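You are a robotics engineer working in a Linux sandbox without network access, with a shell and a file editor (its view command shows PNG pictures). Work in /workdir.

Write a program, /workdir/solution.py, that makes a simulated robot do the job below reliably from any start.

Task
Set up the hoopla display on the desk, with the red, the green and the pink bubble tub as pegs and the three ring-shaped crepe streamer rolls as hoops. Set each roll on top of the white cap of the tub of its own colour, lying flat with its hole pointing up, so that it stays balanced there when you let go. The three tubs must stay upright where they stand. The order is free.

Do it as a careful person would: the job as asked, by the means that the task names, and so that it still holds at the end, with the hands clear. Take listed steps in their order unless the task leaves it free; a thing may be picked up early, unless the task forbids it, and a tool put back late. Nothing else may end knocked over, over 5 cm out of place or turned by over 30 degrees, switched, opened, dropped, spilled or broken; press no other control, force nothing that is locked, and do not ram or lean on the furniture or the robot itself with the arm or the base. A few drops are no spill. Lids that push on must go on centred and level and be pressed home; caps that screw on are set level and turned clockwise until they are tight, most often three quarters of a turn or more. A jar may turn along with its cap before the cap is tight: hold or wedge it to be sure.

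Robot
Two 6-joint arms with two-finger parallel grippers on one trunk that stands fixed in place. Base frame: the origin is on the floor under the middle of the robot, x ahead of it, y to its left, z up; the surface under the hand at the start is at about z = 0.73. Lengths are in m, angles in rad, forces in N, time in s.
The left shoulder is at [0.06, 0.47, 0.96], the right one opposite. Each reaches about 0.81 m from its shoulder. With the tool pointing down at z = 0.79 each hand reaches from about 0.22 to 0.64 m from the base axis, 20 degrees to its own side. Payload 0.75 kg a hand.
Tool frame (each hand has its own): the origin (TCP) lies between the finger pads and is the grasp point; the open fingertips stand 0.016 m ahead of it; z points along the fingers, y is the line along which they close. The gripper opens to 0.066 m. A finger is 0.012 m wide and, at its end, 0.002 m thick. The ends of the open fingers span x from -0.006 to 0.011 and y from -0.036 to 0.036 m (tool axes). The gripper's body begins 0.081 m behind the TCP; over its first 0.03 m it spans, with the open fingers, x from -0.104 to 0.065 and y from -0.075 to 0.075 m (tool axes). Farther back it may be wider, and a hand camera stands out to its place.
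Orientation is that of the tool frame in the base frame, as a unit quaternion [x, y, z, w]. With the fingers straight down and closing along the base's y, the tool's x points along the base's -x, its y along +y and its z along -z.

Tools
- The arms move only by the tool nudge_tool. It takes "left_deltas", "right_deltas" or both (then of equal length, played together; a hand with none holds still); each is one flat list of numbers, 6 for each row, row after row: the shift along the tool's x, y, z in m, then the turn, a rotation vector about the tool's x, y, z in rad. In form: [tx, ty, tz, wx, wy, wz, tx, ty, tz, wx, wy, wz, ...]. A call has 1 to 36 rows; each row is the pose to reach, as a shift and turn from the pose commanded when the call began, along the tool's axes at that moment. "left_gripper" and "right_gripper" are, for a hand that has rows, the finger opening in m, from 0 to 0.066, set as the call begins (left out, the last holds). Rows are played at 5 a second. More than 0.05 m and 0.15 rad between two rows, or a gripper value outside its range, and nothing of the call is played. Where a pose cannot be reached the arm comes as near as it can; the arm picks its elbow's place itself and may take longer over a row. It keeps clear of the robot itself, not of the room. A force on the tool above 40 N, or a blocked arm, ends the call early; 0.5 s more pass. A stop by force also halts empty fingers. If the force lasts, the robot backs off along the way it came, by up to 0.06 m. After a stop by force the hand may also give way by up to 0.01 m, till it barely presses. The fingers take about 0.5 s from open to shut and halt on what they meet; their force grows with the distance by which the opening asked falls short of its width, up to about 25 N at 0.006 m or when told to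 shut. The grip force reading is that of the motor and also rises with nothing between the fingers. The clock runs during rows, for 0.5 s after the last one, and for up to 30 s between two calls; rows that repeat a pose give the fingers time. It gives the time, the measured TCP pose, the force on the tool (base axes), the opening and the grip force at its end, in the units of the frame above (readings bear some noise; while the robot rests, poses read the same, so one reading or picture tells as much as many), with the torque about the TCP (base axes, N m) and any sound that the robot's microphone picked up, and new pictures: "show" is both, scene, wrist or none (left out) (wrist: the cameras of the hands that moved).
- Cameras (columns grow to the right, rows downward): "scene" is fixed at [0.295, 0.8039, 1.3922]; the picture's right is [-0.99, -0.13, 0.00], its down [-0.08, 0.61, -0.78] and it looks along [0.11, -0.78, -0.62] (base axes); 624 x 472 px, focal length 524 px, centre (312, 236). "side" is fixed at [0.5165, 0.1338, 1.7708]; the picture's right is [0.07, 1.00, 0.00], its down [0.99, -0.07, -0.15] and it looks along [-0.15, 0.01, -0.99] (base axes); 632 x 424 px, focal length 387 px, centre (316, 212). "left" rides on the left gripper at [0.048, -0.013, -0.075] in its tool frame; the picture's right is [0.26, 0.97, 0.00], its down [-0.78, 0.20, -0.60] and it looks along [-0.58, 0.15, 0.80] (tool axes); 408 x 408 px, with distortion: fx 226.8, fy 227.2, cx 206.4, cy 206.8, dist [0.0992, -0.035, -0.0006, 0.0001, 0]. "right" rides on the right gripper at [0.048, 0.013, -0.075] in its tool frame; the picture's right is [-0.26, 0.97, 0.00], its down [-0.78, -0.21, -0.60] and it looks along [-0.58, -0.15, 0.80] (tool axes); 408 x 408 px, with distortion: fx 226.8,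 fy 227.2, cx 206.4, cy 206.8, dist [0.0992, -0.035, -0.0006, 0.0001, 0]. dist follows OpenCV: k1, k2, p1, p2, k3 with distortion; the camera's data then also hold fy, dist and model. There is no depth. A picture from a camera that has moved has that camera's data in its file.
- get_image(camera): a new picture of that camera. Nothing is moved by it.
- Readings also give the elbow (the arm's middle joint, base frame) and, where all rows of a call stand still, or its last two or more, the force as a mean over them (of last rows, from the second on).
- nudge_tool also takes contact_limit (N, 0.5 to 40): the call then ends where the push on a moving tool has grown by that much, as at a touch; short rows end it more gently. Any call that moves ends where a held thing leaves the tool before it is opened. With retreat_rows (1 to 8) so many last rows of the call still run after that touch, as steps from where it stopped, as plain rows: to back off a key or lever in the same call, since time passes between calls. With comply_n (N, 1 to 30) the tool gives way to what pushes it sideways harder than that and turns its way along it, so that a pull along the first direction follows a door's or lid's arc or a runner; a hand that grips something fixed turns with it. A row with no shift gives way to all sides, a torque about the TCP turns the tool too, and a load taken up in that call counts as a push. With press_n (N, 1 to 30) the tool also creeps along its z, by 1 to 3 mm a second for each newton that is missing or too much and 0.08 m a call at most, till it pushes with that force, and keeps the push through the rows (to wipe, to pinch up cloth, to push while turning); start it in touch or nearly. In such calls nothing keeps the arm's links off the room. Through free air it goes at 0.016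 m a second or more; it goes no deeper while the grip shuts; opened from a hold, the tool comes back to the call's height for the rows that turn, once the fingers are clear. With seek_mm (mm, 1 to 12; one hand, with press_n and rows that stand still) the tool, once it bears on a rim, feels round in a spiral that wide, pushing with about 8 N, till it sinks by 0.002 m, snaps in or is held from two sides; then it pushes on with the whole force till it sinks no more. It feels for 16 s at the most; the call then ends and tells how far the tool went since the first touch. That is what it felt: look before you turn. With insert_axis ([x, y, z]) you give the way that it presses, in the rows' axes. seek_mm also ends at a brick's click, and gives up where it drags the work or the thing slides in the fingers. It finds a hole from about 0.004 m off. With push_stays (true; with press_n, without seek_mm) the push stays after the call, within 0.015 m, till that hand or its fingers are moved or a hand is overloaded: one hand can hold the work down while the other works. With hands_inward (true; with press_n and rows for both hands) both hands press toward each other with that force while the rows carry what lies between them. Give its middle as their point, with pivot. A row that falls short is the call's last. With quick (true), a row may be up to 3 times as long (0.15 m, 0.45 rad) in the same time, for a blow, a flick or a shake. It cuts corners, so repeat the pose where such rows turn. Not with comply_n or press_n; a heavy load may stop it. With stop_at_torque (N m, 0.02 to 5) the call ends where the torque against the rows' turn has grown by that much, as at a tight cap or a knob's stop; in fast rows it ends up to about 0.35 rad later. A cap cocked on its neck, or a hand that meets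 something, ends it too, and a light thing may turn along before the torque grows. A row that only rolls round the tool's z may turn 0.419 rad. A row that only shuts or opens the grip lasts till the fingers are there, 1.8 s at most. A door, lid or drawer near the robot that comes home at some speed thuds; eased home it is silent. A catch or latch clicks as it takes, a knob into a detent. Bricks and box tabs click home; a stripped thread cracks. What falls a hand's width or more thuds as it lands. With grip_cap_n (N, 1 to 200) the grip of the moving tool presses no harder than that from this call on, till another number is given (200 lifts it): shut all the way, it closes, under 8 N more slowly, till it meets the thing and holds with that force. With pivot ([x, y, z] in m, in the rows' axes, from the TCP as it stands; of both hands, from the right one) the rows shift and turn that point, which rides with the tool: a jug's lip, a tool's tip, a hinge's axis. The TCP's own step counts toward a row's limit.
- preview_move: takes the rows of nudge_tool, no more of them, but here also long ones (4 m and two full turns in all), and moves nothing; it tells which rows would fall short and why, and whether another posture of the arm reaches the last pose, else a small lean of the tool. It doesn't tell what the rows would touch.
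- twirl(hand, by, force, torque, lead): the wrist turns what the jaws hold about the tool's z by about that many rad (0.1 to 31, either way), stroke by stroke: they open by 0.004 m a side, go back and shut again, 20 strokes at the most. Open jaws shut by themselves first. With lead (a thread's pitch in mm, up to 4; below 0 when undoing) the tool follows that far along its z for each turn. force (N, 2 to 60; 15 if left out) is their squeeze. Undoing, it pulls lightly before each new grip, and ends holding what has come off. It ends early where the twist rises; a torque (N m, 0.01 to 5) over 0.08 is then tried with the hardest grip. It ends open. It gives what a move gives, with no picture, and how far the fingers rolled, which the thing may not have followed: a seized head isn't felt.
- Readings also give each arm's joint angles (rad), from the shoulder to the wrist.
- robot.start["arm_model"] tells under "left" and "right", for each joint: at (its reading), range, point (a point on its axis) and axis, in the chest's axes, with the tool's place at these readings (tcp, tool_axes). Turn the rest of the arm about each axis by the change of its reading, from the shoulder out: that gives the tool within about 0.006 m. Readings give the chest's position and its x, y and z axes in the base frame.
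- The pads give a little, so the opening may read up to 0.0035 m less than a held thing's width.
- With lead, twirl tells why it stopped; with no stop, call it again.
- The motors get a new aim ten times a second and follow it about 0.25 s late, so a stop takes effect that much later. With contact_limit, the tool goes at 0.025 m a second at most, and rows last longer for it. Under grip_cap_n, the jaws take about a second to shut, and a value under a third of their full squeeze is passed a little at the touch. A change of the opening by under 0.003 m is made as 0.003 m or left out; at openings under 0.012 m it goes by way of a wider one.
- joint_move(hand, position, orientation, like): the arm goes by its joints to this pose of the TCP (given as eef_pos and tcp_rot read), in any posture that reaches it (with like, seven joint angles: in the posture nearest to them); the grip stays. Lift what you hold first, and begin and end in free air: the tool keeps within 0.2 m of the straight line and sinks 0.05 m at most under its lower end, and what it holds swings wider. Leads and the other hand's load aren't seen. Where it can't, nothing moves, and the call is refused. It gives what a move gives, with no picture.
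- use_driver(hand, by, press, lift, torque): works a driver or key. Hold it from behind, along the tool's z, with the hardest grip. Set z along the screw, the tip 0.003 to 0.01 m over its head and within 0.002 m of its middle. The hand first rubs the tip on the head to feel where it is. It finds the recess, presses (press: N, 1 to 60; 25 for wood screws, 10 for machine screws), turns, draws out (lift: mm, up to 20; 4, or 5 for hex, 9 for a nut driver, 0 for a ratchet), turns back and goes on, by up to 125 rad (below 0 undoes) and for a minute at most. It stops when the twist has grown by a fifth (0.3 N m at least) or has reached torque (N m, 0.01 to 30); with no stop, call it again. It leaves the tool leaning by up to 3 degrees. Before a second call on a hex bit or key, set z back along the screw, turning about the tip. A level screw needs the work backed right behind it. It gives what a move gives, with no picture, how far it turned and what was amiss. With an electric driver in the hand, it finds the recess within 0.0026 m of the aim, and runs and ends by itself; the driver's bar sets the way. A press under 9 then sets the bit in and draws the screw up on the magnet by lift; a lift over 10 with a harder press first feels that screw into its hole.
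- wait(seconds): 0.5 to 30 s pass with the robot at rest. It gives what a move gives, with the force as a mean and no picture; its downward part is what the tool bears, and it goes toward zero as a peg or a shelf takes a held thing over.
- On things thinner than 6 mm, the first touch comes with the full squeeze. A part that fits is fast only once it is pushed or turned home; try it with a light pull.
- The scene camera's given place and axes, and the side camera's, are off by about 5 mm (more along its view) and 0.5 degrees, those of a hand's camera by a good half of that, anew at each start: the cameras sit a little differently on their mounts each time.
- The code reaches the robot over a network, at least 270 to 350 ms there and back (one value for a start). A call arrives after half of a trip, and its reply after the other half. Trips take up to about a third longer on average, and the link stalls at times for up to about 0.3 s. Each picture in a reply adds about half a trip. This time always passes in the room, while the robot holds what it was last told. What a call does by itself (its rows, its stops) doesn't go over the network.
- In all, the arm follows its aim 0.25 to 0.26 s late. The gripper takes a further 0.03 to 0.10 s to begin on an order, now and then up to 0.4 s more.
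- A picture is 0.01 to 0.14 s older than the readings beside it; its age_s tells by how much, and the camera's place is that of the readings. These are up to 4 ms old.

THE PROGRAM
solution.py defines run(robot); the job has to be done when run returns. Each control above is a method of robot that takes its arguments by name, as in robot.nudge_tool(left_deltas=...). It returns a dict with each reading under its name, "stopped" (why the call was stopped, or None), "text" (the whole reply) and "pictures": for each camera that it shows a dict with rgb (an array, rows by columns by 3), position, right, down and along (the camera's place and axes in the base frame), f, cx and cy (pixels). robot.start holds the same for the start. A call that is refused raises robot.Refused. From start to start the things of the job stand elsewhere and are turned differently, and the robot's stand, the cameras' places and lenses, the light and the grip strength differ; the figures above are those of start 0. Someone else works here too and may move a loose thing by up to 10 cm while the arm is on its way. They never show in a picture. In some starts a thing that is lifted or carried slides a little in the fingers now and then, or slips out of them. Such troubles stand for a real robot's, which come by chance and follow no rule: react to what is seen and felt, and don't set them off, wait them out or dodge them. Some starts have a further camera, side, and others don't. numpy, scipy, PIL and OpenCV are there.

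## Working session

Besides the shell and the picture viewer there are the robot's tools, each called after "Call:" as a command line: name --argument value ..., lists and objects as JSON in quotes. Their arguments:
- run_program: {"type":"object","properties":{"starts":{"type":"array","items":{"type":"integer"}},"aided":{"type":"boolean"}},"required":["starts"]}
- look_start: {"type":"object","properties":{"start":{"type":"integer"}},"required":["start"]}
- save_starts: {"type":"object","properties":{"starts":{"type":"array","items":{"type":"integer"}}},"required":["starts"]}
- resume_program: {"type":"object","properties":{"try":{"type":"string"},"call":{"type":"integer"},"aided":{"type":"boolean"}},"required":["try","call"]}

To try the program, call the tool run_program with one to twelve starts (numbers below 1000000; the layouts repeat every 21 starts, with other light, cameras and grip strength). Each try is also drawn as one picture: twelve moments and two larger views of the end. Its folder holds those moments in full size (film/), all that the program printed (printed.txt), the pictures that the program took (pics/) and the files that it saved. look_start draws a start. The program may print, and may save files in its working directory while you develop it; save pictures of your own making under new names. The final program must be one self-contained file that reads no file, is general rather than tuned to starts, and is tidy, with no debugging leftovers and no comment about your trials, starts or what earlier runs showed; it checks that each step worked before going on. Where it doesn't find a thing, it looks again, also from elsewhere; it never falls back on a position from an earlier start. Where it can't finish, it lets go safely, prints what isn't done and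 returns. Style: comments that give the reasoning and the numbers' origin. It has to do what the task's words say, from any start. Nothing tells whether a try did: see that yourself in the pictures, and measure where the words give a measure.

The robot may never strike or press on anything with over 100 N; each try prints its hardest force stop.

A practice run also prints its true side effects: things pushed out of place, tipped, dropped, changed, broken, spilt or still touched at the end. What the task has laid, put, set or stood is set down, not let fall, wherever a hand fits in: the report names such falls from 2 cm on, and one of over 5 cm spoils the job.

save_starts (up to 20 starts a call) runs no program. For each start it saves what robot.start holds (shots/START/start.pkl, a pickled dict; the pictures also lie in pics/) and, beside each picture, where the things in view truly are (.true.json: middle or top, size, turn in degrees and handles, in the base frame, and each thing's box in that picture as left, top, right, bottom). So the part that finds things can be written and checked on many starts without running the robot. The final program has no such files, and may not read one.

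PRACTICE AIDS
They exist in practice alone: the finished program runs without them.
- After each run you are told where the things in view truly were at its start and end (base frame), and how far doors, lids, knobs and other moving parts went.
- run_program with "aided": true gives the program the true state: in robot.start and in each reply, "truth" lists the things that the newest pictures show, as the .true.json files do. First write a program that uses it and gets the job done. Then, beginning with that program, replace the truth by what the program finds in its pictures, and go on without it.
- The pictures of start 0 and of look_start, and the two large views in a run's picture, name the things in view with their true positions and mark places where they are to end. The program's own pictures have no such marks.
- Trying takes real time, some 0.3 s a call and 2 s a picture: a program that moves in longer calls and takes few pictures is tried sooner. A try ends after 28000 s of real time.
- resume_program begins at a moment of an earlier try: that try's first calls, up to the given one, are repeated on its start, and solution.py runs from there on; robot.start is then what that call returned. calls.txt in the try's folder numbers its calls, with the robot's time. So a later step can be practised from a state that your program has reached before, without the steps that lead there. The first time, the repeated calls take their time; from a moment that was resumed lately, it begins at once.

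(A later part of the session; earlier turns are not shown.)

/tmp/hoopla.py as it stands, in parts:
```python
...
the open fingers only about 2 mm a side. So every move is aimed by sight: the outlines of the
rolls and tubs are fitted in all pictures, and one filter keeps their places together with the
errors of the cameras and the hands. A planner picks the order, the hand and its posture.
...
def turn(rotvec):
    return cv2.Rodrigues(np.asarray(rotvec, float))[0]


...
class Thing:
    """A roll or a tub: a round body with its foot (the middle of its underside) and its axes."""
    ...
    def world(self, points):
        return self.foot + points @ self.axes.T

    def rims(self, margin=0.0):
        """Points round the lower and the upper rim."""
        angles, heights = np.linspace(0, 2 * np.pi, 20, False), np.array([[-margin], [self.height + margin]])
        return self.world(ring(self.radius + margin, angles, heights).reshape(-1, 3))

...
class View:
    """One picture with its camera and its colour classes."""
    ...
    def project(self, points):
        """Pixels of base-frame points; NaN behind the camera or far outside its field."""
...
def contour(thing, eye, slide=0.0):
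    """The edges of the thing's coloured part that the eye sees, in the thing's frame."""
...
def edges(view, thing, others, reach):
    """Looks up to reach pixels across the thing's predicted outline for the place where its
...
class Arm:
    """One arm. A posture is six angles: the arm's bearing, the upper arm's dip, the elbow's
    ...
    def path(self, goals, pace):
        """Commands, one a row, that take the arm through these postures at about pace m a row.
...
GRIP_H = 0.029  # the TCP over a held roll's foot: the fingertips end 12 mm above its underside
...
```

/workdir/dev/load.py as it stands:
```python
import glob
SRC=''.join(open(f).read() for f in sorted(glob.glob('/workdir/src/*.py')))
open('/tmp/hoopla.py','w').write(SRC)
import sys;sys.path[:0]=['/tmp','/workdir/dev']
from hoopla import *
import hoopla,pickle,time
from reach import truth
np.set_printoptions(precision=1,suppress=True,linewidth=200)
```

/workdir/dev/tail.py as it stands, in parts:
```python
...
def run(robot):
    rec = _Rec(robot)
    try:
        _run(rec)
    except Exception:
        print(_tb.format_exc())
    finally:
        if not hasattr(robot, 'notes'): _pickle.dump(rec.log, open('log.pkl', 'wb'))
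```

```bash
cd /workdir && cut -c1-260 runs/006_start1/printed.txt | sed -n 1,30p
```

```text
PLAN ('green', 'roll') left lean 27 swing 0 cost 0.4
  1 t=  5.1 r park     n15 p[ 342.1 -472.2 1074.7] trk[ 2.1 -2.2 -5.3] F14 op65.9 gr[371. -78. 752.] t0 e[ 1.2  6.  -0. ] gt[493.  51. 782.] t0 e[0.6 6.2 0.4]
  2 t=  9.7 l steer    n18 p[336.3  -7.4 939.3] trk[-1.3 -0.2 -2.6] miss[-3.1 -3.4 -2. ] F6 op65.9 seen gr96 gt55 pr86 pt66 err[-0.9 -3.2  2.8][-0.6 -1.7  0.1] gr[371. -78. 752.] t0 e[1.9 5.1 0. ] gt[493.  51. 782.] t0 e[1.3 5.2 0.4]
  3 t= 13.4 l steer    n11 p[348.  -22.5 851.3] trk[0.9 2.1 0.2] miss[1.1 0.8 0.2] F6 op65.9 seen gr96 pr75 pt49 err[-0.9 -4.1  2.8][-0.3 -1.8  0.2] gr[371. -78. 752.] t0 e[1.9 5.1 0. ] gt[493.  51. 782.] t0 e[1.4 5.2 0.4]
  4 t= 16.3 l steer    n 7 p[355.2 -34.7 810.9] trk[ 0.2  0.5 -0.2] miss[ 0.3  0.2 -0. ] F17 op65.9 seen gr93 pr61 pt49 err[-1.  -4.5  2.7][-0.2 -1.8  0.3] gr[371. -78. 752.] t0 e[ 1.9  5.2 -0. ] gt[493.  51. 782.] t0 e[1.4 5.2 0.4]
  5 t= 19.1 l steer    n 8 p[361.6 -40.8 784. ] trk[-1.3  2.2  1. ] miss[-1.1  1.9  1. ] F17 op65.9 seen gr84 pr48 pt48 err[-1.1 -4.8  2.8][-0.2 -1.7  0.3] gr[371. -78. 752.] t0 e[ 1.9  5.2 -0. ] gt[493.  51. 782.] t0 e[1.4 5.2 0.4]
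  6 t= 23.1 l steer    n14 p[374.7 -69.8 759.1] trk[ 0.5 -1.8 -1.9] miss[ 0.2 -1.5 -1.4] F22 op65.9 seen gr35 pr29 err[-1.  -4.6  2.2][-0.2 -1.6  0.3] gr[371. -78. 752.] t0 e[ 1.9  5.2 -0. ] gt[493.  51. 782.] t0 e[1.4 5.2 0.4]
  7 t= 25.6 l grip     n 6 p[375.9 -69.7 759.4] F12 op56.4 gr[373. -78. 752.] t0 e[-0.2  4.5  0.3] gt[493.  51. 782.] t0 e[1.4 5.2 0.4]
  8 t= 30.3 l withdraw n19 p[372.5 -71.8 938.9] trk[ 0.1 -4.  -6.5] F9 op56.4 seen gr48 pt35 err[-0.5 -3.2  1.4][-0.9 -1.6 -0. ] held[-1.2  2.4  3.5] lean22.1 side-3.8 gr[372. -79. 932.] t1 e[ 2.4  3.4 -3.7] gt[493.  51. 782.] t0 e[1.4 5.2 0.4]
  9 t= 33.5 l steer    n10 p[447.   84.  948.4] trk[-1.1 -2.   0.7] miss[-0.9 -5.1  3.6] F22 op56.4 seen gr47 gt44 pr76 err[ 0.3 -5.5 -1. ][-1.4 -1.9  0.1] held[-2.9  2.8  3.4] lean23.6 side-2.5 gr[447.  78. 941.] t6 e[ 1.2  1.9 -0.5] gt[493.  51. 782.] t0 e[1
 10 t= 36.5 l steer    n 8 p[479.3  74.4 910.2] trk[0.6 4.  5.5] miss[0.9 5.9 6.1] F18 op56.4 seen gr45 gt60 pr43 err[ 0.8 -4.5 -1.8][-1.3 -2.1  0.3] held[-3.2  3.6  3.4] lean24.1 side-1.3 gr[479.  69. 902.] t4 e[2.1 3.  0.9] gt[493.  51. 782.] t0 e[0.9 5.6 0.
 11 t= 39.6 l steer    n 8 p[485.3  59.3 876.4] trk[-1.2 -4.1 -1.7] miss[-1.  -3.8 -1.8] F18 op56.4 seen gr47 gt54 pr39 err[ 0.5 -4.  -1.6][-1.3 -1.9  0.3] held[-3.3  3.4  3.4] lean23.7 side-1.1 gr[485.  53. 869.] t4 e[2.5 3.8 0. ] gt[493.  51. 782.] t0 e[0.8 
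 12 t= 41.8 l steer    n 5 p[490.7  62.6 878.8] trk[1.  2.2 0.6] miss[1.  2.9 0.6] F21 op56.4 seen gr47 gt45 pr29 err[ 0.7 -3.5 -1.9][-1.3 -1.8  0.3] held[-3.3  3.6  3.6] lean23.6 side-1.0 gr[490.  57. 871.] t4 e[3.2 3.9 0.4] gt[493.  51. 782.] t0 e[0.8 5.7 0.
 13 t= 43.7 l steer    n 4 p[486.9  61.4 874.3] trk[-1.2 -0.5 -3.9] miss[-0.6 -0.8 -3.5] F24 op56.4 seen gr47 gt51 pr34 err[ 0.2 -3.4 -1.9][-1.3 -1.8  0.3] held[-3.4  3.4  3.5] lean23.5 side-1.0 gr[486.  55. 867.] t4 e[3.8 4.3 0.2] gt[493.  51. 782.] t0 e[0.8 
 14 t= 46.0 l touch_do n 6 p[493.6  57.4 870.5] trk[3.1 0.5 6.7] miss[3.2 0.2 6.8] F4 op56.4 gr[493.  51. 863.] t3 e[3.5 4.2 0.5] gt[493.  51. 782.] t0 e[0.8 6.  0.2]
 15 t= 48.1 l touch_do n 5 p[493.6  59.6 866.1] trk[-1.5  1.6 -1.4] miss[1.8 1.9 2.3] F18 op56.4 gr[493.  53. 858.] t4 e[3.5 4.5 1.1] gt[493.  51. 783.] t0 e[ 0.8  6.  -0.8]
 16 t= 50.0 l touch_do n 5 p[493.6  59.2 865.7] trk[ 0.3 -0.3  2.6] miss[2.1 1.6 1.9] F8 op56.4 gr[493.  53. 858.] t3 e[3.5 4.  0.7] gt[493.  51. 783.] t0 e[ 0.8  6.  -0.8]
 17 t= 51.6 l touch_do n 4 p[494.3  58.9 865.4] trk[0.7 0.3 2.7] miss[2.8 1.8 1.6] F10 op56.4 gr[494.  53. 858.] t2 e[3.2 3.7 0.4] gt[494.  50. 783.] t1 e[-0.2  7.  -0.8]
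 18 t= 52.8 l touch_do n 1 p[494.5  58.9 865.3] F9 op56.4 seen gr48 gt46 pr19 pt8 err[ 0.4 -3.3 -1. ][-1.1 -1.3  0.1] held[-3.6  3.6  3.1] lean22.8 side-1.2 gr[494.  53. 858.] t2 e[ 3.8  3.8 -0.3] gt[494.  50. 783.] t1 e[-0.4  7.1 -0.8]
 19 t= 56.2 l grip     n 6 p[494.9  59.1 865.5] F7 op65.9 gr[492.  53. 857.] t0 e[ 5.9  3.6 -0.3] gt[493.  51. 783.] t0 e[ 0.6  6.1 -0.8]
 20 t= 60.3 l withdraw n16 p[448.   91.6 915.6] trk[-1.7 -3.1 -9.9] F18 op65.9 seen gr86 gt63 pr58 pt70 err[-2.8 -1.3  3.2][-0.7 -1.6  0.1] gr[491.  53. 857.] t0 e[4.2 4.2 0. ] gt[493.  51. 782.] t0 e[3.9 4.6 0.1]
PLAN ('red', 'roll') left lean 33 swing 0 cost 0.0
 21 t= 64.8 l withdraw n13 p[416.9 117.  947.8] trk[-0.  -0.3  1. ] F19 op65.9 rr[415. 228. 752.] t0 e[3.3 5.4 0. ] rt[349.  94. 782.] t0 e[3.4 4.9 0.4]
 22 t= 68.8 l steer    n15 p[356.2 273.6 940. ] trk[ 0.1 -0.1 -0.2] miss[-0.5 -1.1 -0.1] F14 op65.9 seen rr80 rt62 gr37 gt60 err[-2.5 -1.4  2.9][-0.3 -1.6  0.6] rr[415. 228. 752.] t0 e[ 3.2  5.  -0.1] rt[349.  94. 782.] t0 e[3.5 5.3 0.5]
 23 t= 73.5 l steer    n16 p[369.6 265.2 854.7] trk[ 0.4 -0.7  4.6] miss[-0.3 -3.4  4.5] F7 op65.9 seen rr96 rt53 gr42 err[-1.7 -3.2  2.6][ 0.3 -1.8  0.8] rr[415. 228. 752.] t0 e[ 3.2  5.2 -0.1] rt[349.  94. 782.] t0 e[3.8 5.4 0.5]
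 24 t= 76.9 l steer    n10 p[385.8 258.3 811.8] trk[ 2.  -0.2  1.5] miss[2.  1.  1.5] F9 op65.9 seen rr96 rt7 gr41 err[-1.6 -2.3  2.7][ 0.3 -1.7  0.8] rr[415. 228. 752.] t0 e[ 3.2  5.1 -0.1] rt[349.  94. 782.] t0 e[3.7 5.4 0.5]
 25 t= 79.8 l steer    n 9 p[392.3 255.4 781.1] trk[-1.   1.8 -1.3] miss[-1.  -0.1 -0.8] F12 op65.9 seen rr93 gr42 gt15 err[-1.9 -4.   2.3][ 0.5 -1.7  0.9] rr[415. 228. 752.] t0 e[ 3.3  5.3 -0.1] rt[349.  94. 782.] t0 e[3.7 5.3 0.5]
 26 t= 83.0 l steer    n10 p[417.9 238.  758.4] trk[-0.  -0.3 -1.5] miss[-0.1 -0.9 -1.8] F12 op65.9 seen rr70 gr34 err[-1.6 -4.5  2.5][ 0.5 -1.6  0.8] rr[416. 228. 752.] t0 e[ 2.3  5.4 -0.1] rt[349.  94. 782.] t0 e[3.7 5.3 0.5]
 27 t= 86.0 l grip     n 6 p[419.3 236.9 759.2] F11 op54.5 rr[418. 229. 753.] t0 e[ 1.3  2.5 -0.2] rt[349.  94. 782.] t0 e[3.7 5.3 0.5]
 28 t= 91.7 l withdraw n24 p[416.7 238.4 938.8] trk[-3.  -0.2 -6.4] F11 op54.5 seen rr50 gr20 gt78 err[-2.  -1.6  2.5][-0.4 -1.5  0.4] held[-1.1  3.1  3. ] lean27.0 side-2.3 rr[417. 233. 932.] t1 e[ 5.8  3.5 -3.3] rt[349.  94. 782.] t0 e[3.7 5.4 0.5]
```

```bash
cd /workdir && ls runs/006_start1/pics | head -20; ls runs/006_start1/pics | wc -l; cat runs/006_start1/pics/$(ls runs/006_start1/pics | grep left.json | sed -n 7p); head -12 runs/006_start1/calls.txt; ls runs/005_start1
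```

```text
000_left.json
000_left.png
000_right.json
000_right.png
000_scene.json
000_scene.png
000_side.json
000_side.png
003_left.json
003_left.png
003_scene.json
003_scene.png
004_left.json
004_left.png
004_scene.json
004_scene.png
005_left.json
005_left.png
006_left.json
006_left.png
126
{"position": [0.3244, -0.0124, 0.9867], "right": [0.714, 0.6892, -0.1233], "down": [0.4203, -0.2811, 0.8627], "along": [0.5599, -0.6679, -0.4905], "f": 226.8, "cx": 206.4, "cy": 206.8, "fy": 227.2, "dist": [0.0992, -0.035, -0.0006, 0.0001, 0], "model": "radial", "age_s": 0.029}1 5.1 s nudge_tool
2 9.7 s nudge_tool
3 13.4 s nudge_tool
4 16.3 s nudge_tool
5 19.1 s nudge_tool
6 23.1 s nudge_tool
7 25.6 s nudge_tool
8 30.3 s nudge_tool
9 33.5 s nudge_tool
10 36.5 s nudge_tool
11 39.6 s nudge_tool
12 41.8 s nudge_tool
calls.txt
film
film.png
pics
printed.txt
rec.pkl
solution.py
```

```bash
cd /workdir && sed -i "s/if not hasattr(robot, 'notes'):/if type(robot).__name__ != 'Mock':/" dev/tail.py && ls runs/006_start1/pics | grep png | tr '\n' ' ' && python -c "
import cv2,numpy as np
n=['007_left','009_left','012_left','019_left','027_left','029_left']
import os
ims=[cv2.resize(cv2.imread(f'runs/006_start1/pics/{k}.png'),None,fx=1.4,fy=1.4,interpolation=cv2.INTER_CUBIC) for k in n if os.path.exists(f'runs/006_start1/pics/{k}.png')]
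print(len(ims))
while len(ims)<6: ims.append(ims[0]*0)
cv2.imwrite('m.png',np.vstack([np.hstack(ims[:3]),np.hstack(ims[3:])]))"
```

```text
000_left.png 000_right.png 000_scene.png 000_side.png 003_left.png 003_scene.png 004_left.png 004_scene.png 005_left.png 006_left.png 008_left.png 011_left.png 012_left.png 012_scene.png 013_left.png 013_scene.png 014_left.png 015_left.png 017_left.png 023_left.png 026_left.png 026_scene.png 028_left.png 028_scene.png 029_left.png 029_scene.png 030_left.png 031_left.png 033_left.png 036_left.png 038_left.png 038_scene.png 039_left.png 039_scene.png 040_left.png 045_left.png 048_left.png 048_scene.png 052_right.png 052_scene.png 053_right.png 053_scene.png 054_right.png 057_right.png 057_scene.png 058_right.png 058_scene.png 059_right.png 060_right.png 061_right.png 063_right.png 064_right.png 066_right.png 068_right.png 068_scene.png 069_right.png 069_scene.png 070_right.png 073_right.png 076_right.png 076_scene.png 078_scene.png 079_side.png 2
```

View /workdir/m.png

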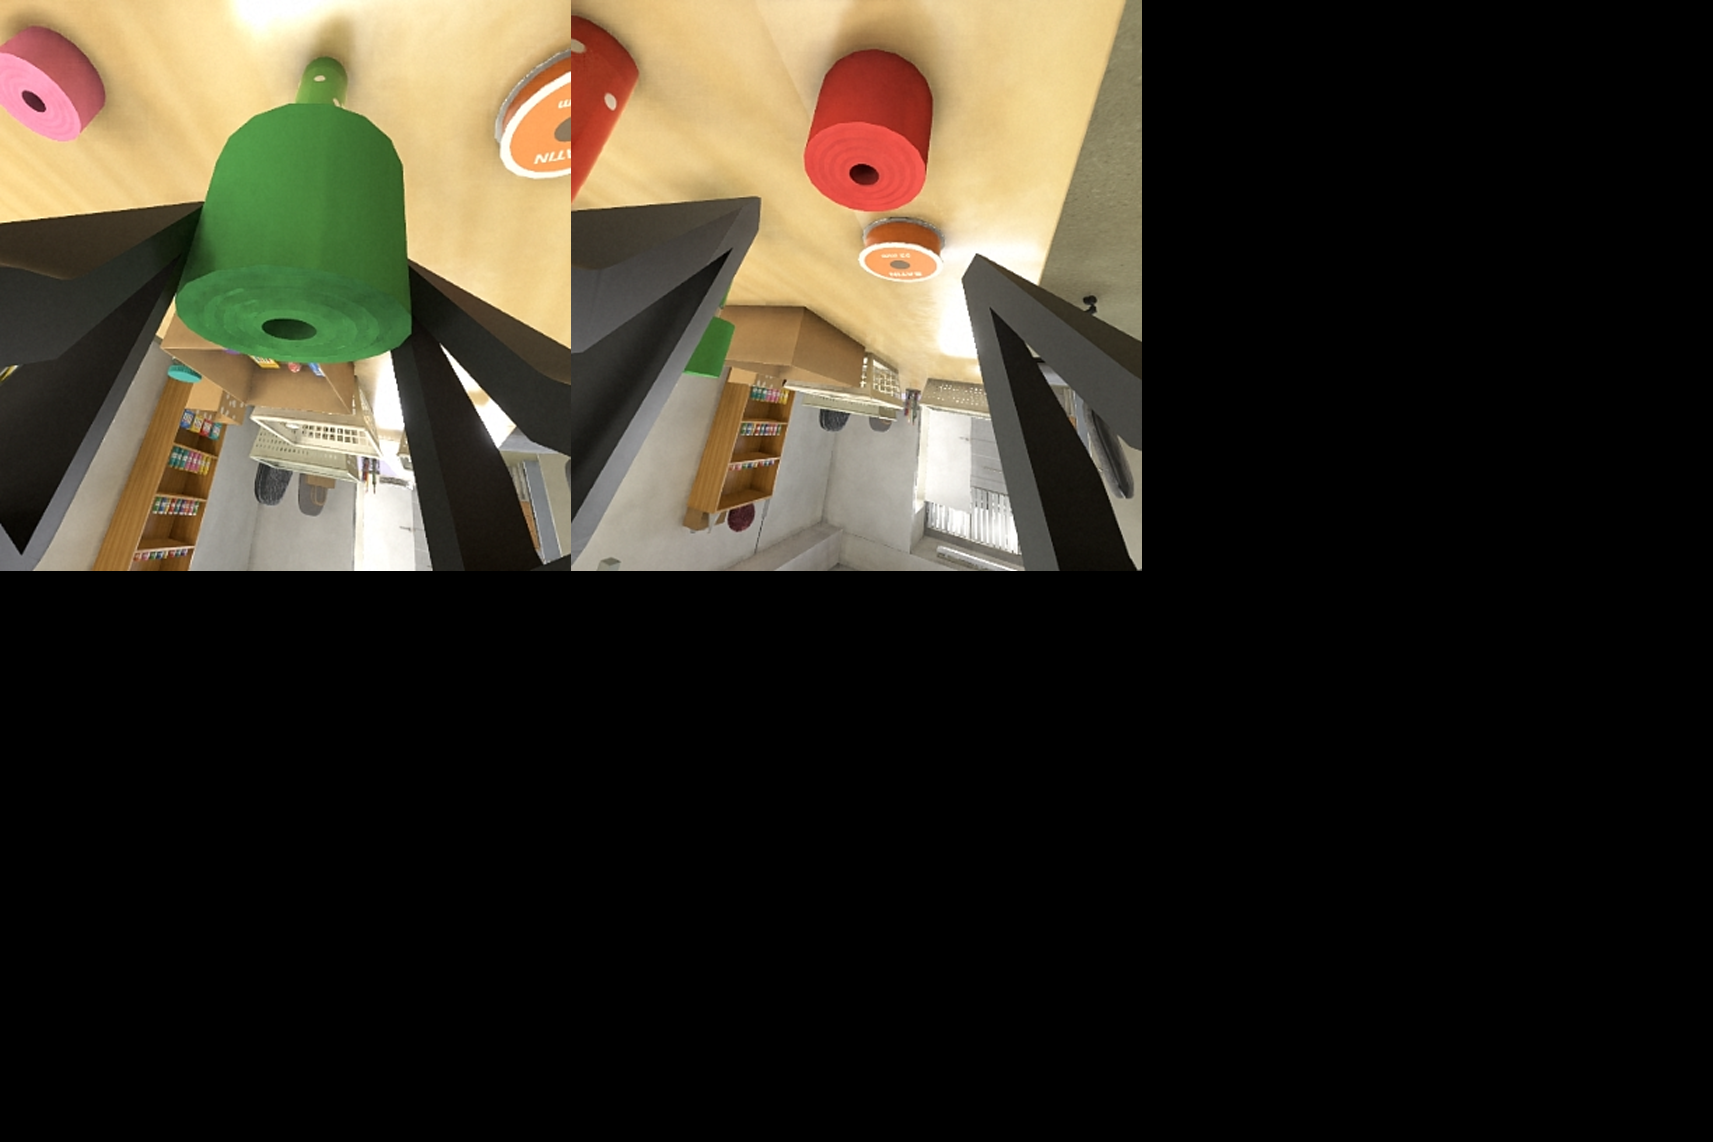

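```bash
cd /workdir/dev && cat > t_held.py <<'EOF'
from load import *
import json
from scipy.optimize import least_squares
def pic(run,n):
    d=json.load(open(f'../runs/{run}/pics/{n}.json'));d['rgb']=cv2.imread(f'../runs/{run}/pics/{n}.png')[:,:,::-1];return d
st=pickle.load(open('../shots/1/start.pkl','rb'))
out=[]
for n,h,c,lean in(('008_left','left','green',27),('011_left','left','green',27),('036_left','left','red',33),('066_right','right','pink',33)):
    a=Arm(st,h);v0=View(st['pictures'][h]);m,M=(v0.position-a.position)@a.axes,a.axes.T@v0.axes
    v=View(pic('006_start1',n));v.position,v.axes=m,M
    L=np.radians(lean);up=np.array([-np.sin(L),0,-np.cos(L)]);A=np.column_stack([np.cross([0,1,0],up),[0,1,0],up])
    def T(x): 
        B=turn(x[3:6])@A;return Thing((c,'roll'),x[:3]-B[:,2]*GRIP_H,B)
    x=np.zeros(6)
    for reach in(24,12,6,4,4):
        P,U,N=edges(v,T(x),[],reach)
        r=least_squares(lambda x:np.r_[np.nan_to_num(((v.project(T(x).world(P))-U)*N).sum(1)),x[3:]*5],x,loss='cauchy',f_scale=max(1,reach/4));x=r.x
    u=T(x).axes[:,2];print(n,len(P),x[:3]*1000,'lean',np.degrees(np.arccos(-u[2])).round(1),'side',np.degrees(u[1]).round(1),'rms',r.fun.std().round(2))
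    im=cv2.resize((v.rgb[:,:,::-1]*255).astype(np.uint8),None,fx=3,fy=3,interpolation=cv2.INTER_CUBIC)
    for p in v.project(T(x).rims()): cv2.circle(im,tuple((p*3+1).round().astype(int)),2,(255,0,0),-1)
    for p in v.project(T(x).world(contour(T(x),v.position))): cv2.circle(im,tuple((p*3+1).round().astype(int)),2,(255,255,255),-1)
    for p in U: cv2.circle(im,tuple((p*3+1).round().astype(int)),2,(0,255,255),-1)
    out.append(im[100:850,250:1000])
cv2.imwrite('../m.png',np.vstack([np.hstack(out[:2]),np.hstack(out[2:])]))
EOF
python t_held.py
```

```text
008_left 34 [-1.4  1.7 -1.1] lean 26.4 side -0.2 rms 0.21
011_left 8 [283.6 -90.2 361.7] lean 27.0 side -0.0 rms 0.0/workdir/dev/t_held.py:20: RuntimeWarning: invalid value encountered in cast
  for p in v.project(T(x).rims()): cv2.circle(im,tuple((p*3+1).round().astype(int)),2,(255,0,0),-1)
Traceback (most recent call last):
  File "/workdir/dev/t_held.py", line 20, in <module>
    for p in v.project(T(x).rims()): cv2.circle(im,tuple((p*3+1).round().astype(int)),2,(255,0,0),-1)
                                     ~~~~~~~~~~^^^^^^^^^^^^^^^^^^^^^^^^^^^^^^^^^^^^^^^^^^^^^^^^^^^^^^
cv2.error: OpenCV(4.12.0) :-1: error: (-5:Bad argument) in function 'circle'
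> Overload resolution failed:
>  - Can't parse 'center'. Sequence item with index 0 has a wrong type
>  - Can't parse 'center'. Sequence item with index 0 has a wrong type
```

View /workdir/m.png

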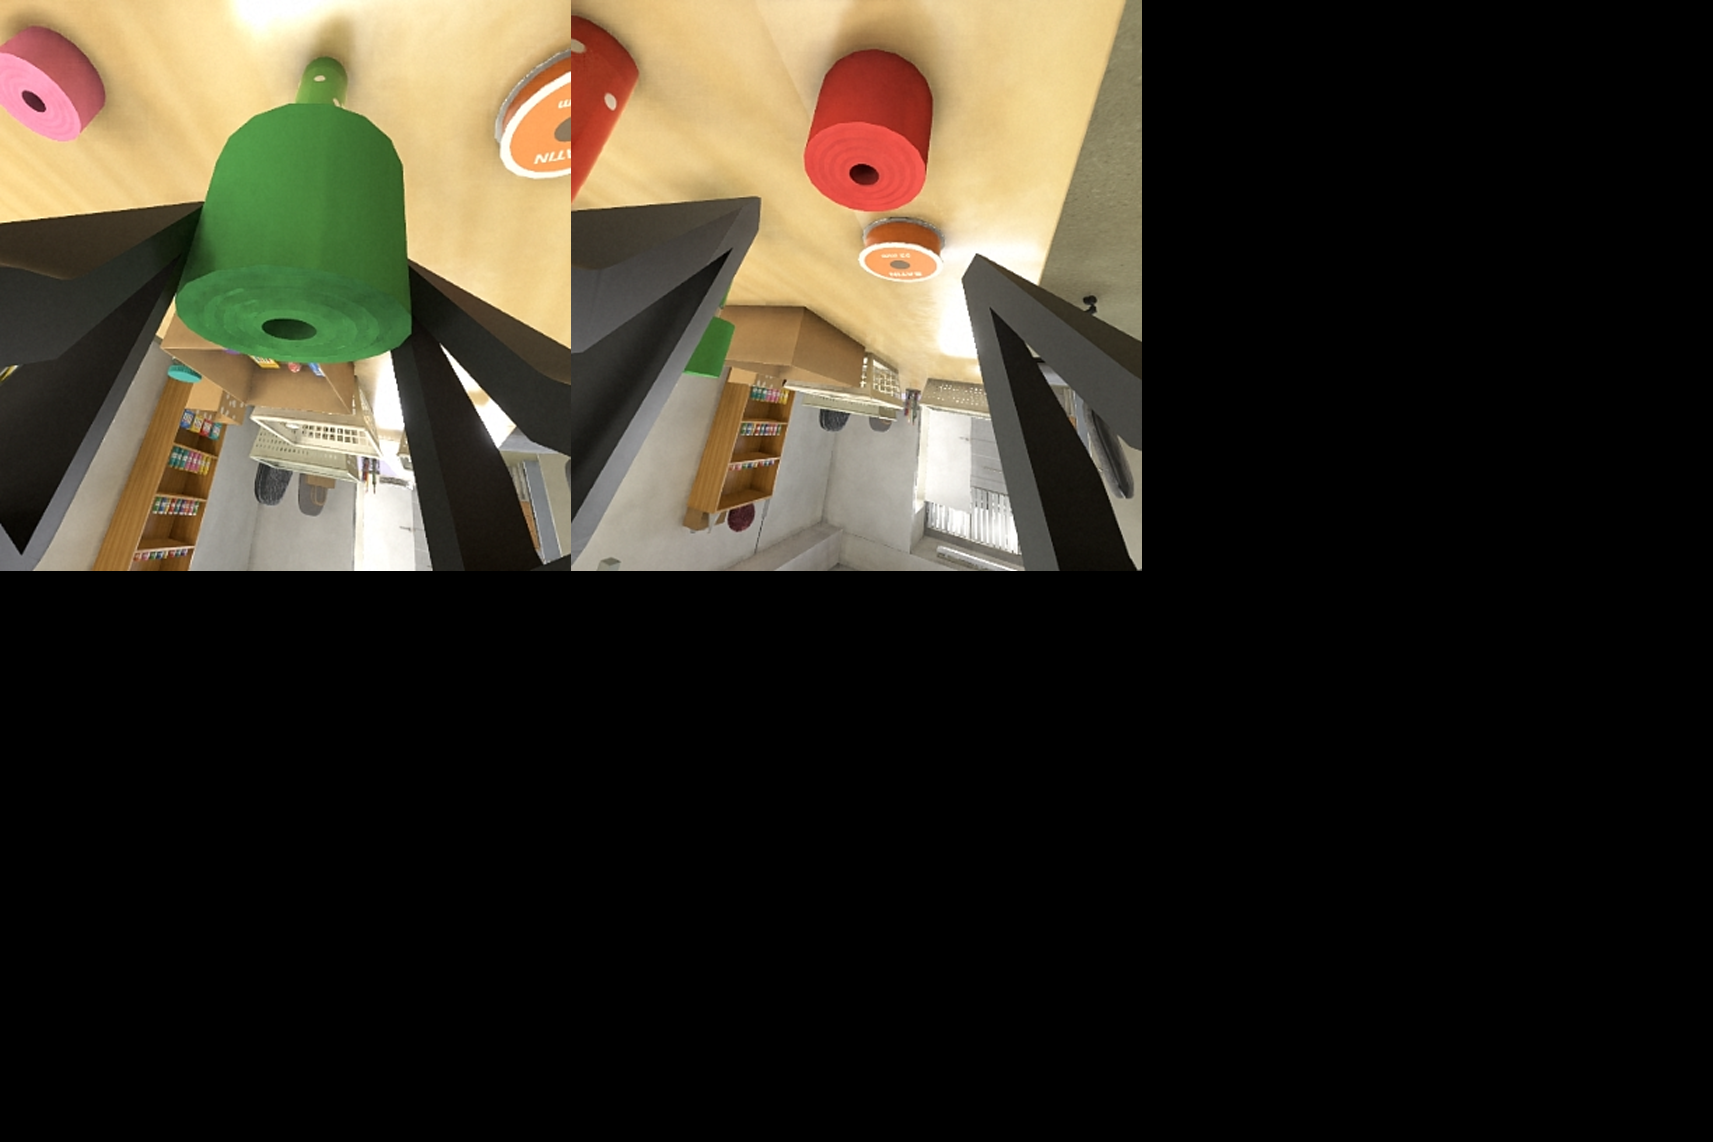

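```bash
cd /workdir/dev && sed -i 's/,x\[3:\]\*5\]/,x[3:]*15,x[:3]*300]/; s/(.066_right.,.right.,.pink.,33)/("066_right","right","pink",33)/' t_held.py && python t_held.py
```

```text
008_left 35 [-1.4  1.8 -1.1] lean 26.4 side -0.1 rms 0.23
011_left 38 [-1.3 -0.  -2.4] lean 28.3 side 0.9 rms 1.17
036_left 43 [-1.2  4.7  2.1] lean 26.9 side -0.5 rms 1.21
066_right 16 [0.7 2.  2.2] lean 30.5 side -1.4 rms 0.41
```

View /workdir/m.png

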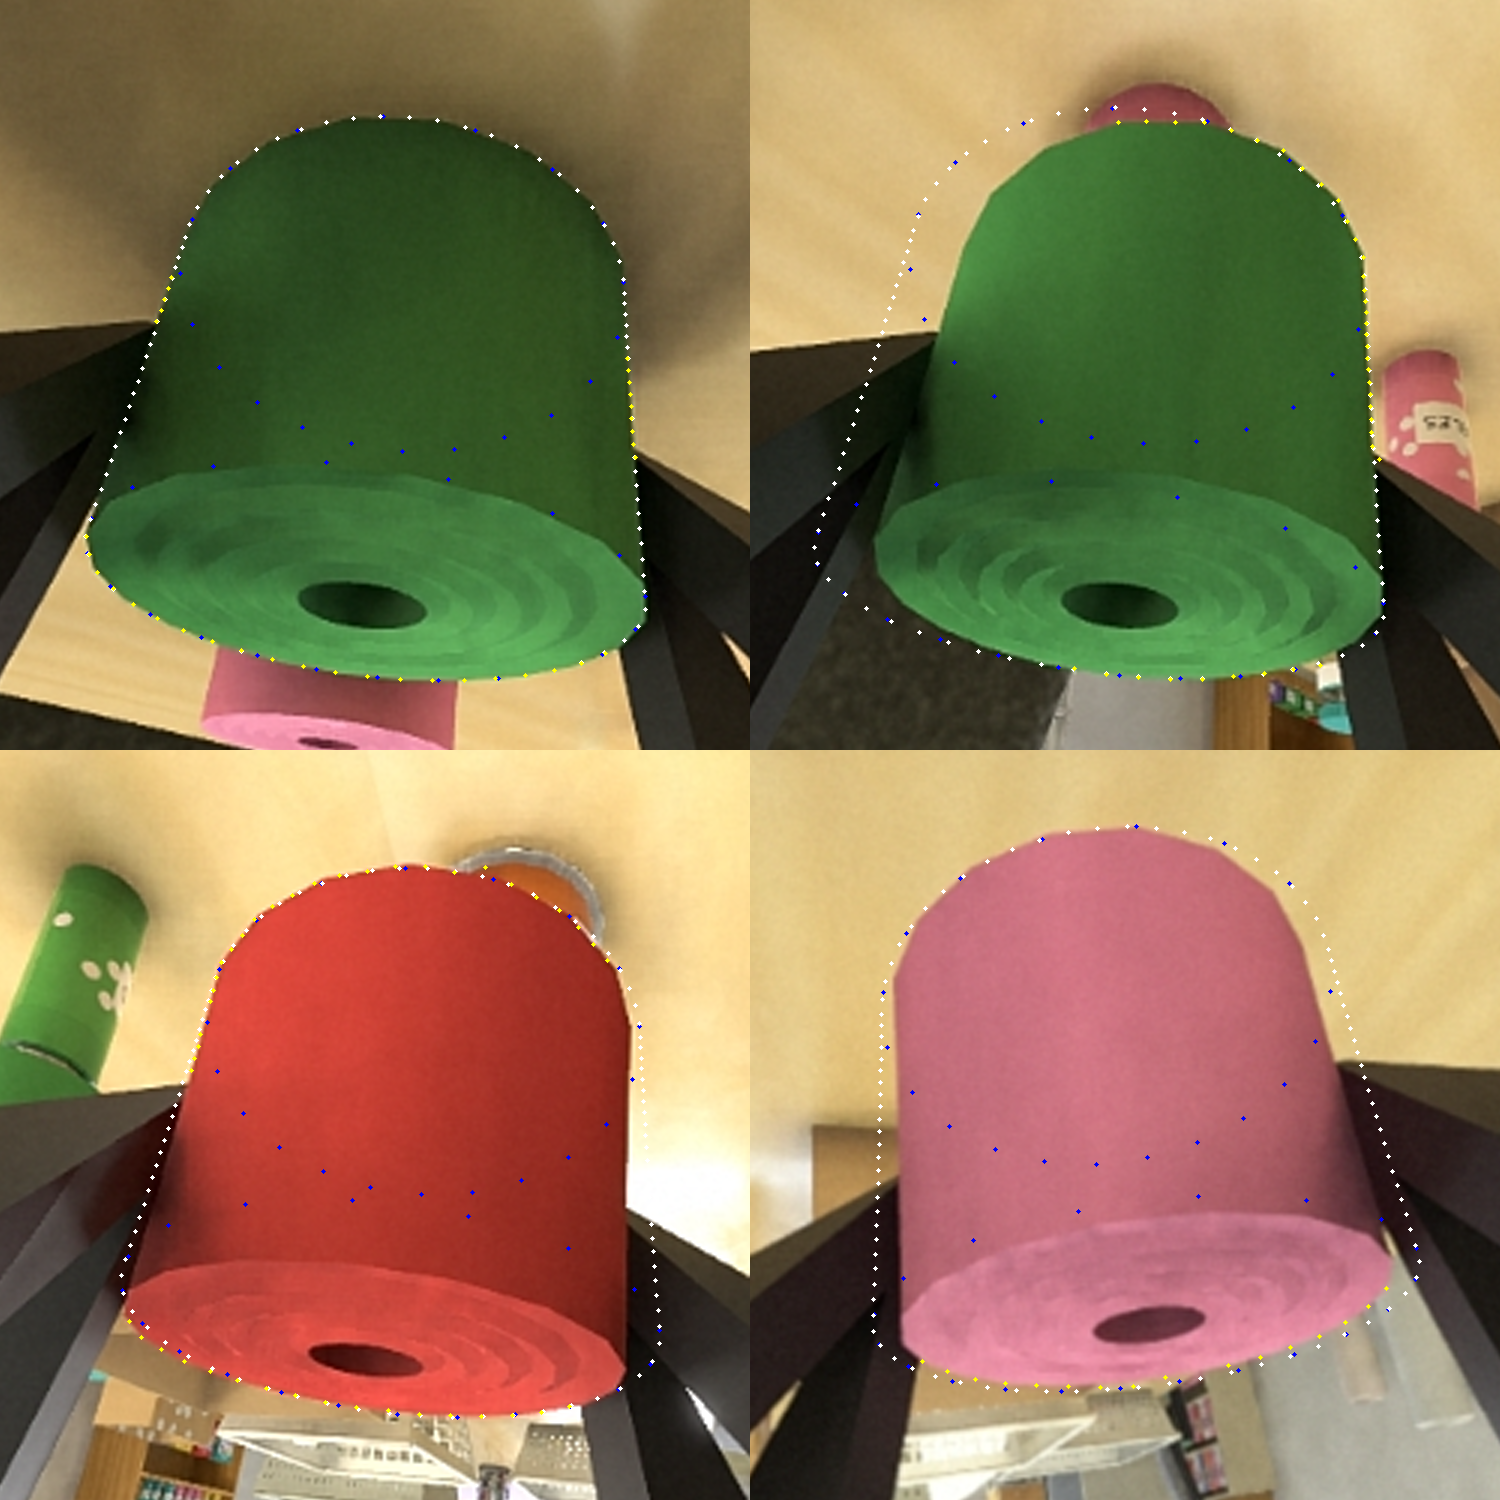

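```bash
cd /workdir/dev && cat > t_held2.py <<'EOF'
from load import *
import json
from scipy.optimize import least_squares
def pic(run,n):
    d=json.load(open(f'../runs/{run}/pics/{n}.json'));d['rgb']=cv2.imread(f'../runs/{run}/pics/{n}.png')[:,:,::-1];return d
st=pickle.load(open('../shots/1/start.pkl','rb'))
class Sq(Thing):
    def local(s,p): return (p-s.foot)@s.axes/s.sc
    def world(s,p): return s.foot+(p*s.sc)@s.axes.T
out=[]
for n,h,c,lean in(('008_left','left','green',27),('011_left','left','green',27),('013_left','left','green',27),('023_left','left','green',27),('033_left','left','red',33),('036_left','left','red',33),('045_left','left','red',33),('064_right','right','pink',33),('066_right','right','pink',33),('069_right','right','pink',33),('073_right','right','pink',33)):
    a=Arm(st,h);v0=View(st['pictures'][h]);m,M=(v0.position-a.position)@a.axes,a.axes.T@v0.axes
    v=View(pic('006_start1',n));v.position,v.axes=m,M
    L=np.radians(lean);up=np.array([-np.sin(L),0,-np.cos(L)]);A=np.column_stack([np.cross([0,1,0],up),[0,1,0],up])
    def T(x): 
        B=turn(x[3:6])@A;t=Sq((c,'roll'),x[:3]-B[:,2]*GRIP_H,B);t.sc=np.array([x[6],x[7],1]);return t
    x=np.r_[np.zeros(6),1,.92]
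    for reach in(24,12,6,4,4):
        P,U,N=edges(v,T(x),[],reach)
        r=least_squares(lambda x:np.r_[np.nan_to_num(((v.project(T(x).world(P))-U)*N).sum(1)),x[3:6]*10,x[:3]*200,(x[6]-1)*30],x,loss='cauchy',f_scale=max(1,reach/4));x=r.x
    u=T(x).axes[:,2];print(n,len(P),x[:3]*1000,'lean',np.degrees(np.arccos(-u[2])).round(1),'side',np.degrees(u[1]).round(1),'rms',r.fun.std().round(2),'size',x[6:]*63.6)
    if n=='066_right': cv2.imwrite('../m.png',np.hstack([v.rgb[:,:,::-1]*255,np.dstack([v.masks['pink'],v.masks['hidden'],v.masks['red']])*255]))
EOF
python t_held2.py
```

```text
008_left 11 [-0.8  3.  -1.5] lean 26.3 side -0.5 rms 0.19 size [63.6 45.1]
011_left 56 [-1.4  2.7 -1.1] lean 26.7 side -0.3 rms 0.35 size [63.6 57.7]
013_left 62 [-1.5  2.7 -0.5] lean 25.8 side -0.5 rms 0.34 size [64.  58.2]
023_left 61 [-1.2  2.8 -0.9] lean 24.9 side -0.5 rms 0.35 size [63.9 58. ]
033_left 68 [-2.1  1.  -0.7] lean 32.4 side -0.4 rms 0.38 size [63.7 64.1]
036_left 66 [-1.6  3.  -1. ] lean 32.6 side -0.3 rms 0.44 size [63.7 58. ]
045_left 58 [-1.5  3.  -1. ] lean 32.4 side -0.4 rms 0.27 size [63.5 58.1]
064_right 71 [0.2 1.2 2.8] lean 33.1 side -0.4 rms 0.34 size [64.4 64. ]
066_right 69 [0.4 2.2 2.5] lean 32.5 side -0.5 rms 0.34 size [64.2 57.9]
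069_right 68 [0.4 2.1 2.5] lean 33.1 side -0.5 rms 0.57 size [64.2 57.8]
073_right 70 [0.5 2.  2.5] lean 30.6 side -0.2 rms 0.37 size [64.2 58. ][ WARN:0@0.784] global loadsave.cpp:1063 imwrite_ Unsupported depth image for selected encoder is fallbacked to CV_8U.
```

View /workdir/m.png

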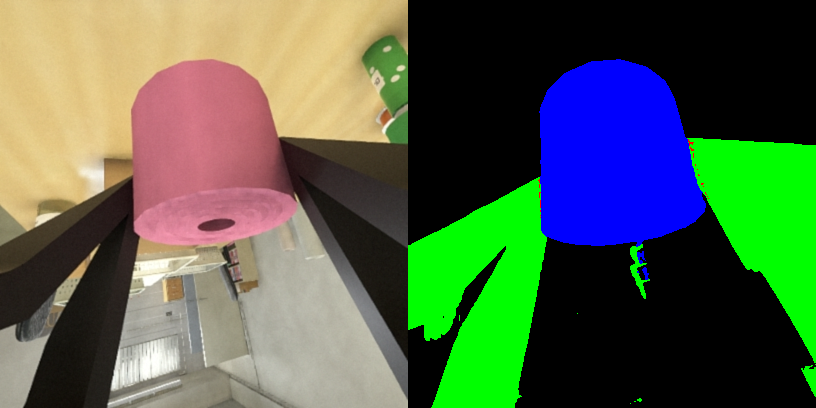

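```bash
cd /workdir && python - <<'EOF'
import pickle,numpy as np
for s in range(21):
    d=pickle.load(open(f'shots/{s}/start.pkl','rb'))
    print(s,np.round(d['left_eef_pos'],2),np.round(d['right_eef_pos'],2),list(d['pictures']))
EOF
cut -c1-250 runs/006_start1/printed.txt | sed -n 43,64p
```

```text
0 [0.34 0.25 1.08] [ 0.35 -0.07  0.96] ['scene', 'right', 'left', 'side']
1 [0.33 0.12 1.02] [ 0.37 -0.19  0.98] ['scene', 'right', 'left', 'side']
2 [0.34 0.1  1.04] [ 0.38 -0.33  1.04] ['scene', 'right', 'left', 'side']
3 [0.34 0.1  1.02] [ 0.42 -0.26  0.99] ['scene', 'right', 'left', 'side']
4 [0.32 0.16 1.06] [ 0.37 -0.2   1.02] ['scene', 'right', 'left', 'side']
5 [0.36 0.22 1.03] [ 0.33 -0.11  1.01] ['scene', 'right', 'left', 'side']
6 [0.37 0.66 1.05] [ 0.32 -0.27  1.09] ['scene', 'right', 'left', 'side']
7 [0.28 0.07 1.06] [ 0.33 -0.14  1.  ] ['scene', 'right', 'left', 'side']
8 [0.3  0.18 1.08] [ 0.34 -0.1   1.02] ['scene', 'right', 'left', 'side']
9 [0.44 0.28 0.98] [ 0.33 -0.14  0.99] ['scene', 'right', 'left', 'side']
10 [0.35 0.06 0.96] [ 0.34 -0.32  1.09] ['scene', 'right', 'left', 'side']
11 [0.39 0.16 0.96] [ 0.33 -0.12  1.  ] ['scene', 'right', 'left', 'side']
12 [0.35 0.   0.96] [ 0.48 -0.34  0.99] ['scene', 'right', 'left', 'side']
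13 [0.41 0.56 0.97] [ 0.3  -0.37  1.07] ['scene', 'right', 'left', 'side']
14 [0.32 0.15 1.02] [ 0.34 -0.08  1.04] ['scene', 'right', 'left', 'side']
15 [0.39 0.23 0.99] [ 0.35 -0.06  0.96] ['scene', 'right', 'left', 'side']
16 [0.31 0.16 1.07] [ 0.37 -0.19  1.  ] ['scene', 'right', 'left', 'side']
17 [0.38 0.65 1.03] [ 0.33 -0.26  1.09] ['scene', 'right', 'left', 'side']
18 [0.35 0.23 0.99] [ 0.28 -0.06  1.07] ['scene', 'right', 'left', 'side']
19 [0.35 0.03 0.96] [ 0.44 -0.35  1.03] ['scene', 'right', 'left', 'side']
20 [0.35 0.05 0.96] [ 0.45 -0.35  1.02] ['scene', 'right', 'left', 'side']
 40 t=129.8 r steer    n21 p[ 375.8 -199.8  942.9] trk[-0.3  6.4  4.6] miss[ 4.1 -5.6 -2.8] F7 op65.9 seen rt13 gr38 gt56 pr67 pt93 err[ -4.2 -14.1  12.3][-1.8  2.4  3.8] pr[ 434. -159.  752.] t0 e[5.6 3.3 0.1] pt[ 607. -135.  782.] t0 e[5.9 4.2 0.4]
 41 t=133.7 r steer    n12 p[ 382.5 -190.1  856.1] trk[0.9 1.  0.4] miss[1.6 1.2 0.3] F7 op65.9 seen gr41 gt39 pr96 pt81 err[ -4.6 -13.6  12.6][-1.9  1.9  4. ] pr[ 434. -159.  752.] t0 e[5.6 3.  0. ] pt[ 607. -135.  782.] t0 e[5.9 4.1 0.4]
MOVED ('green', 'roll') [45.  40.5  0. ]
MOVED ('pink', 'roll') [ 33. -75.   0.]
 42 t=136.8 r steer    n 8 p[ 395.8 -184.5  817.6] trk[ 0.4 -3.4  1.8] miss[25.8 78.1  1.3] F12 op65.9 seen gr46 gt45 pr49 pt81 err[-5.8 -9.4 13.7][-1.7  2.5  2.6] pr[ 468. -231.  752.] t0 e[ 8.7  3.1 -0. ] pt[ 607. -135.  782.] t0 e[6.5 4.2 0.4]
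Starting over: what the hand was making for has been moved.
PLAN ('pink', 'roll') right lean 33 swing 0 cost 0.0
 43 t=142.9 r withdraw n24 p[ 363.7 -208.2  947.2] trk[-0.1  4.5 -5.1] F10 op65.9 pr[ 468. -231.  752.] t0 e[ 8.7  3.1 -0. ] pt[ 607. -135.  782.] t0 e[6.5 4.2 0.4]
 44 t=145.1 r steer    n 6 p[ 401.8 -267.9  948.6] trk[-1.6 -0.9  2.3] miss[-0.4 -5.3  1.7] F13 op65.9 seen gt70 pr74 pt94 err[ -5.3 -11.1  14.3][-2.1  2.1  3.6] pr[ 468. -231.  752.] t0 e[ 6.6  4.  -0.1] pt[ 607. -135.  782.] t0 e[6.8 4.7 0.5]
 45 t=149.4 r steer    n14 p[ 413.2 -254.7  857.9] trk[1.5 1.4 1.1] miss[2.9 0.  0.9] F6 op65.9 seen gt7 pr96 pt93 err[ -6.2 -11.7  15.2][-1.8  2.   3.8] pr[ 468. -231.  752.] t0 e[ 6.6  4.1 -0.1] pt[ 607. -135.  782.] t0 e[6.6 4.9 0.5]
 46 t=152.5 r steer    n 8 p[ 422.8 -245.6  817.7] trk[0.8 2.3 0.6] miss[ 0.4  2.1 -0.6] F12 op65.9 seen pr95 pt96 err[ -5.3 -11.5  16. ][-1.2  2.4  3.9] pr[ 468. -231.  752.] t0 e[ 6.8  4.2 -0.1] pt[ 607. -135.  782.] t0 e[6.6 5.  0.5]
MOVED ('pink', 'tub') [15. 27.  0.]
 47 t=155.5 r steer    n 9 p[ 433.8 -245.1  788.4] trk[-0.1 -4.1 -1.9] miss[ -0.5 -15.4  -2.1] F13 op65.9 seen pr68 pt56 err[ -5.9 -21.1  17.3][-0.8  2.7  3.6] pr[ 468. -231.  752.] t0 e[ 7.7  6.4 -0.1] pt[ 607. -135.  782.] t0 e[1.3 7.6 0.7]
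 48 t=157.7 r steer    n 5 p[ 424.3 -231.5  789.5] trk[-0.6  2.4 -1. ] miss[-1.   3.2 -0.6] F15 op65.9 seen pr87 pt55 err[ -5.9 -20.4  16.7][-0.6  2.8  3.3] pr[ 468. -231.  752.] t0 e[ 7.8  6.6 -0.1] pt[ 607. -135.  782.] t0 e[-0.4  6.2  0.7]
 49 t=159.8 r steer    n 4 p[ 427.3 -231.5  791.6] trk[1.1 0.9 1.4] miss[1.4 0.  1.5] F10 op65.9 seen pr87 pt58 err[ -6.2 -21.3  16.8][-0.3  2.8  3.2] pr[ 468. -231.  752.] t0 e[ 7.9  6.8 -0.1] pt[ 607. -135.  782.] t0 e[-1.3  5.8  0.7]
 50 t=163.1 r steer    n10 p[ 452.  -216.6  770.1] trk[ 0.1 -1.5  1.9] miss[-0.7 -1.3  2.3] F14 op65.9 seen pr68 pt46 err[ -6.  -20.8  16.3][-0.4  3.1  2.8] pr[ 468. -229.  752.] t0 e[ 7.8  5.1 -0.1] pt[ 607. -135.  782.] t0 e[-2.1  4.8  0.7]
 51 t=165.7 r grip     n 6 p[ 452.6 -216.3  770.2] F12 op56.6 pr[ 467. -228.  752.] t0 e[10.1  3.3 -0. ] pt[ 607. -135.  782.] t0 e[-2.1  4.8  0.7]
 52 t=171.0 r withdraw n22 p[ 451.8 -215.9  950.1] trk[-0.5  0.7 -6.1] F10 op56.6 seen gr12 gt61 pr52 err[ -7.6 -18.3  15. ][-1.7  2.5  3. ] held[0.8 1.3 6.3] lean26.0 side-0.1 pr[ 463. -223.  932.] t2 e[14.   4.  -1.7] pt[ 607. -135.  782.] t0 e[-2.
 53 t=175.0 r steer    n14 p[ 541.1 -155.8  960.3] trk[0.  0.2 1.3] miss[-9.4 11.8  5.1] F20 op56.6 seen gt0 pr51 pt35 err[ -9.3 -10.2  11.4][-2.4  2.5  6.1] held[0.9 1.1 6.4] lean25.0 side-1.0 pr[ 548. -160.  944.] t7 e[10.9  7.3 -1.8] pt[ 607. -135
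 54 t=178.6 r steer    n10 p[ 580.5 -145.9  914.7] trk[-1.  -0.2 -0.4] miss[-3.6 -0.1  1.3] F23 op56.6 seen pr47 pt30 err[ -7.1 -10.2   7.9][-2.2  2.1  6.3] held[0.5 1.6 7.1] lean25.2 side0.3 pr[ 587. -151.  898.] t8 e[9.2 6.8 0.3] pt[ 607. -135.  78
 55 t=181.8 r steer    n 9 p[ 596.4 -133.   886.9] trk[ 0.5 -0.4 -0.7] miss[ 1.3 -1.2 -1. ] F22 op56.6 seen pr46 pt25 err[ -6.9 -11.2   8. ][-2.3  2.   6.3] held[-0.3  2.   7.7] lean26.1 side0.9 pr[ 603. -139.  871.] t8 e[10.   7.3 -0.9] pt[ 607. -13
 56 t=184.6 r touch_do n 8 p[ 598.7 -129.5  875.7] trk[1.1 0.2 1.9] miss[1.1 0.2 1.9] F6 op56.6 pr[ 606. -135.  860.] t7 e[ 9.4  6.8 -1.1] pt[ 608. -135.  783.] t1 e[ 6.6  5.9 -0.5]
```

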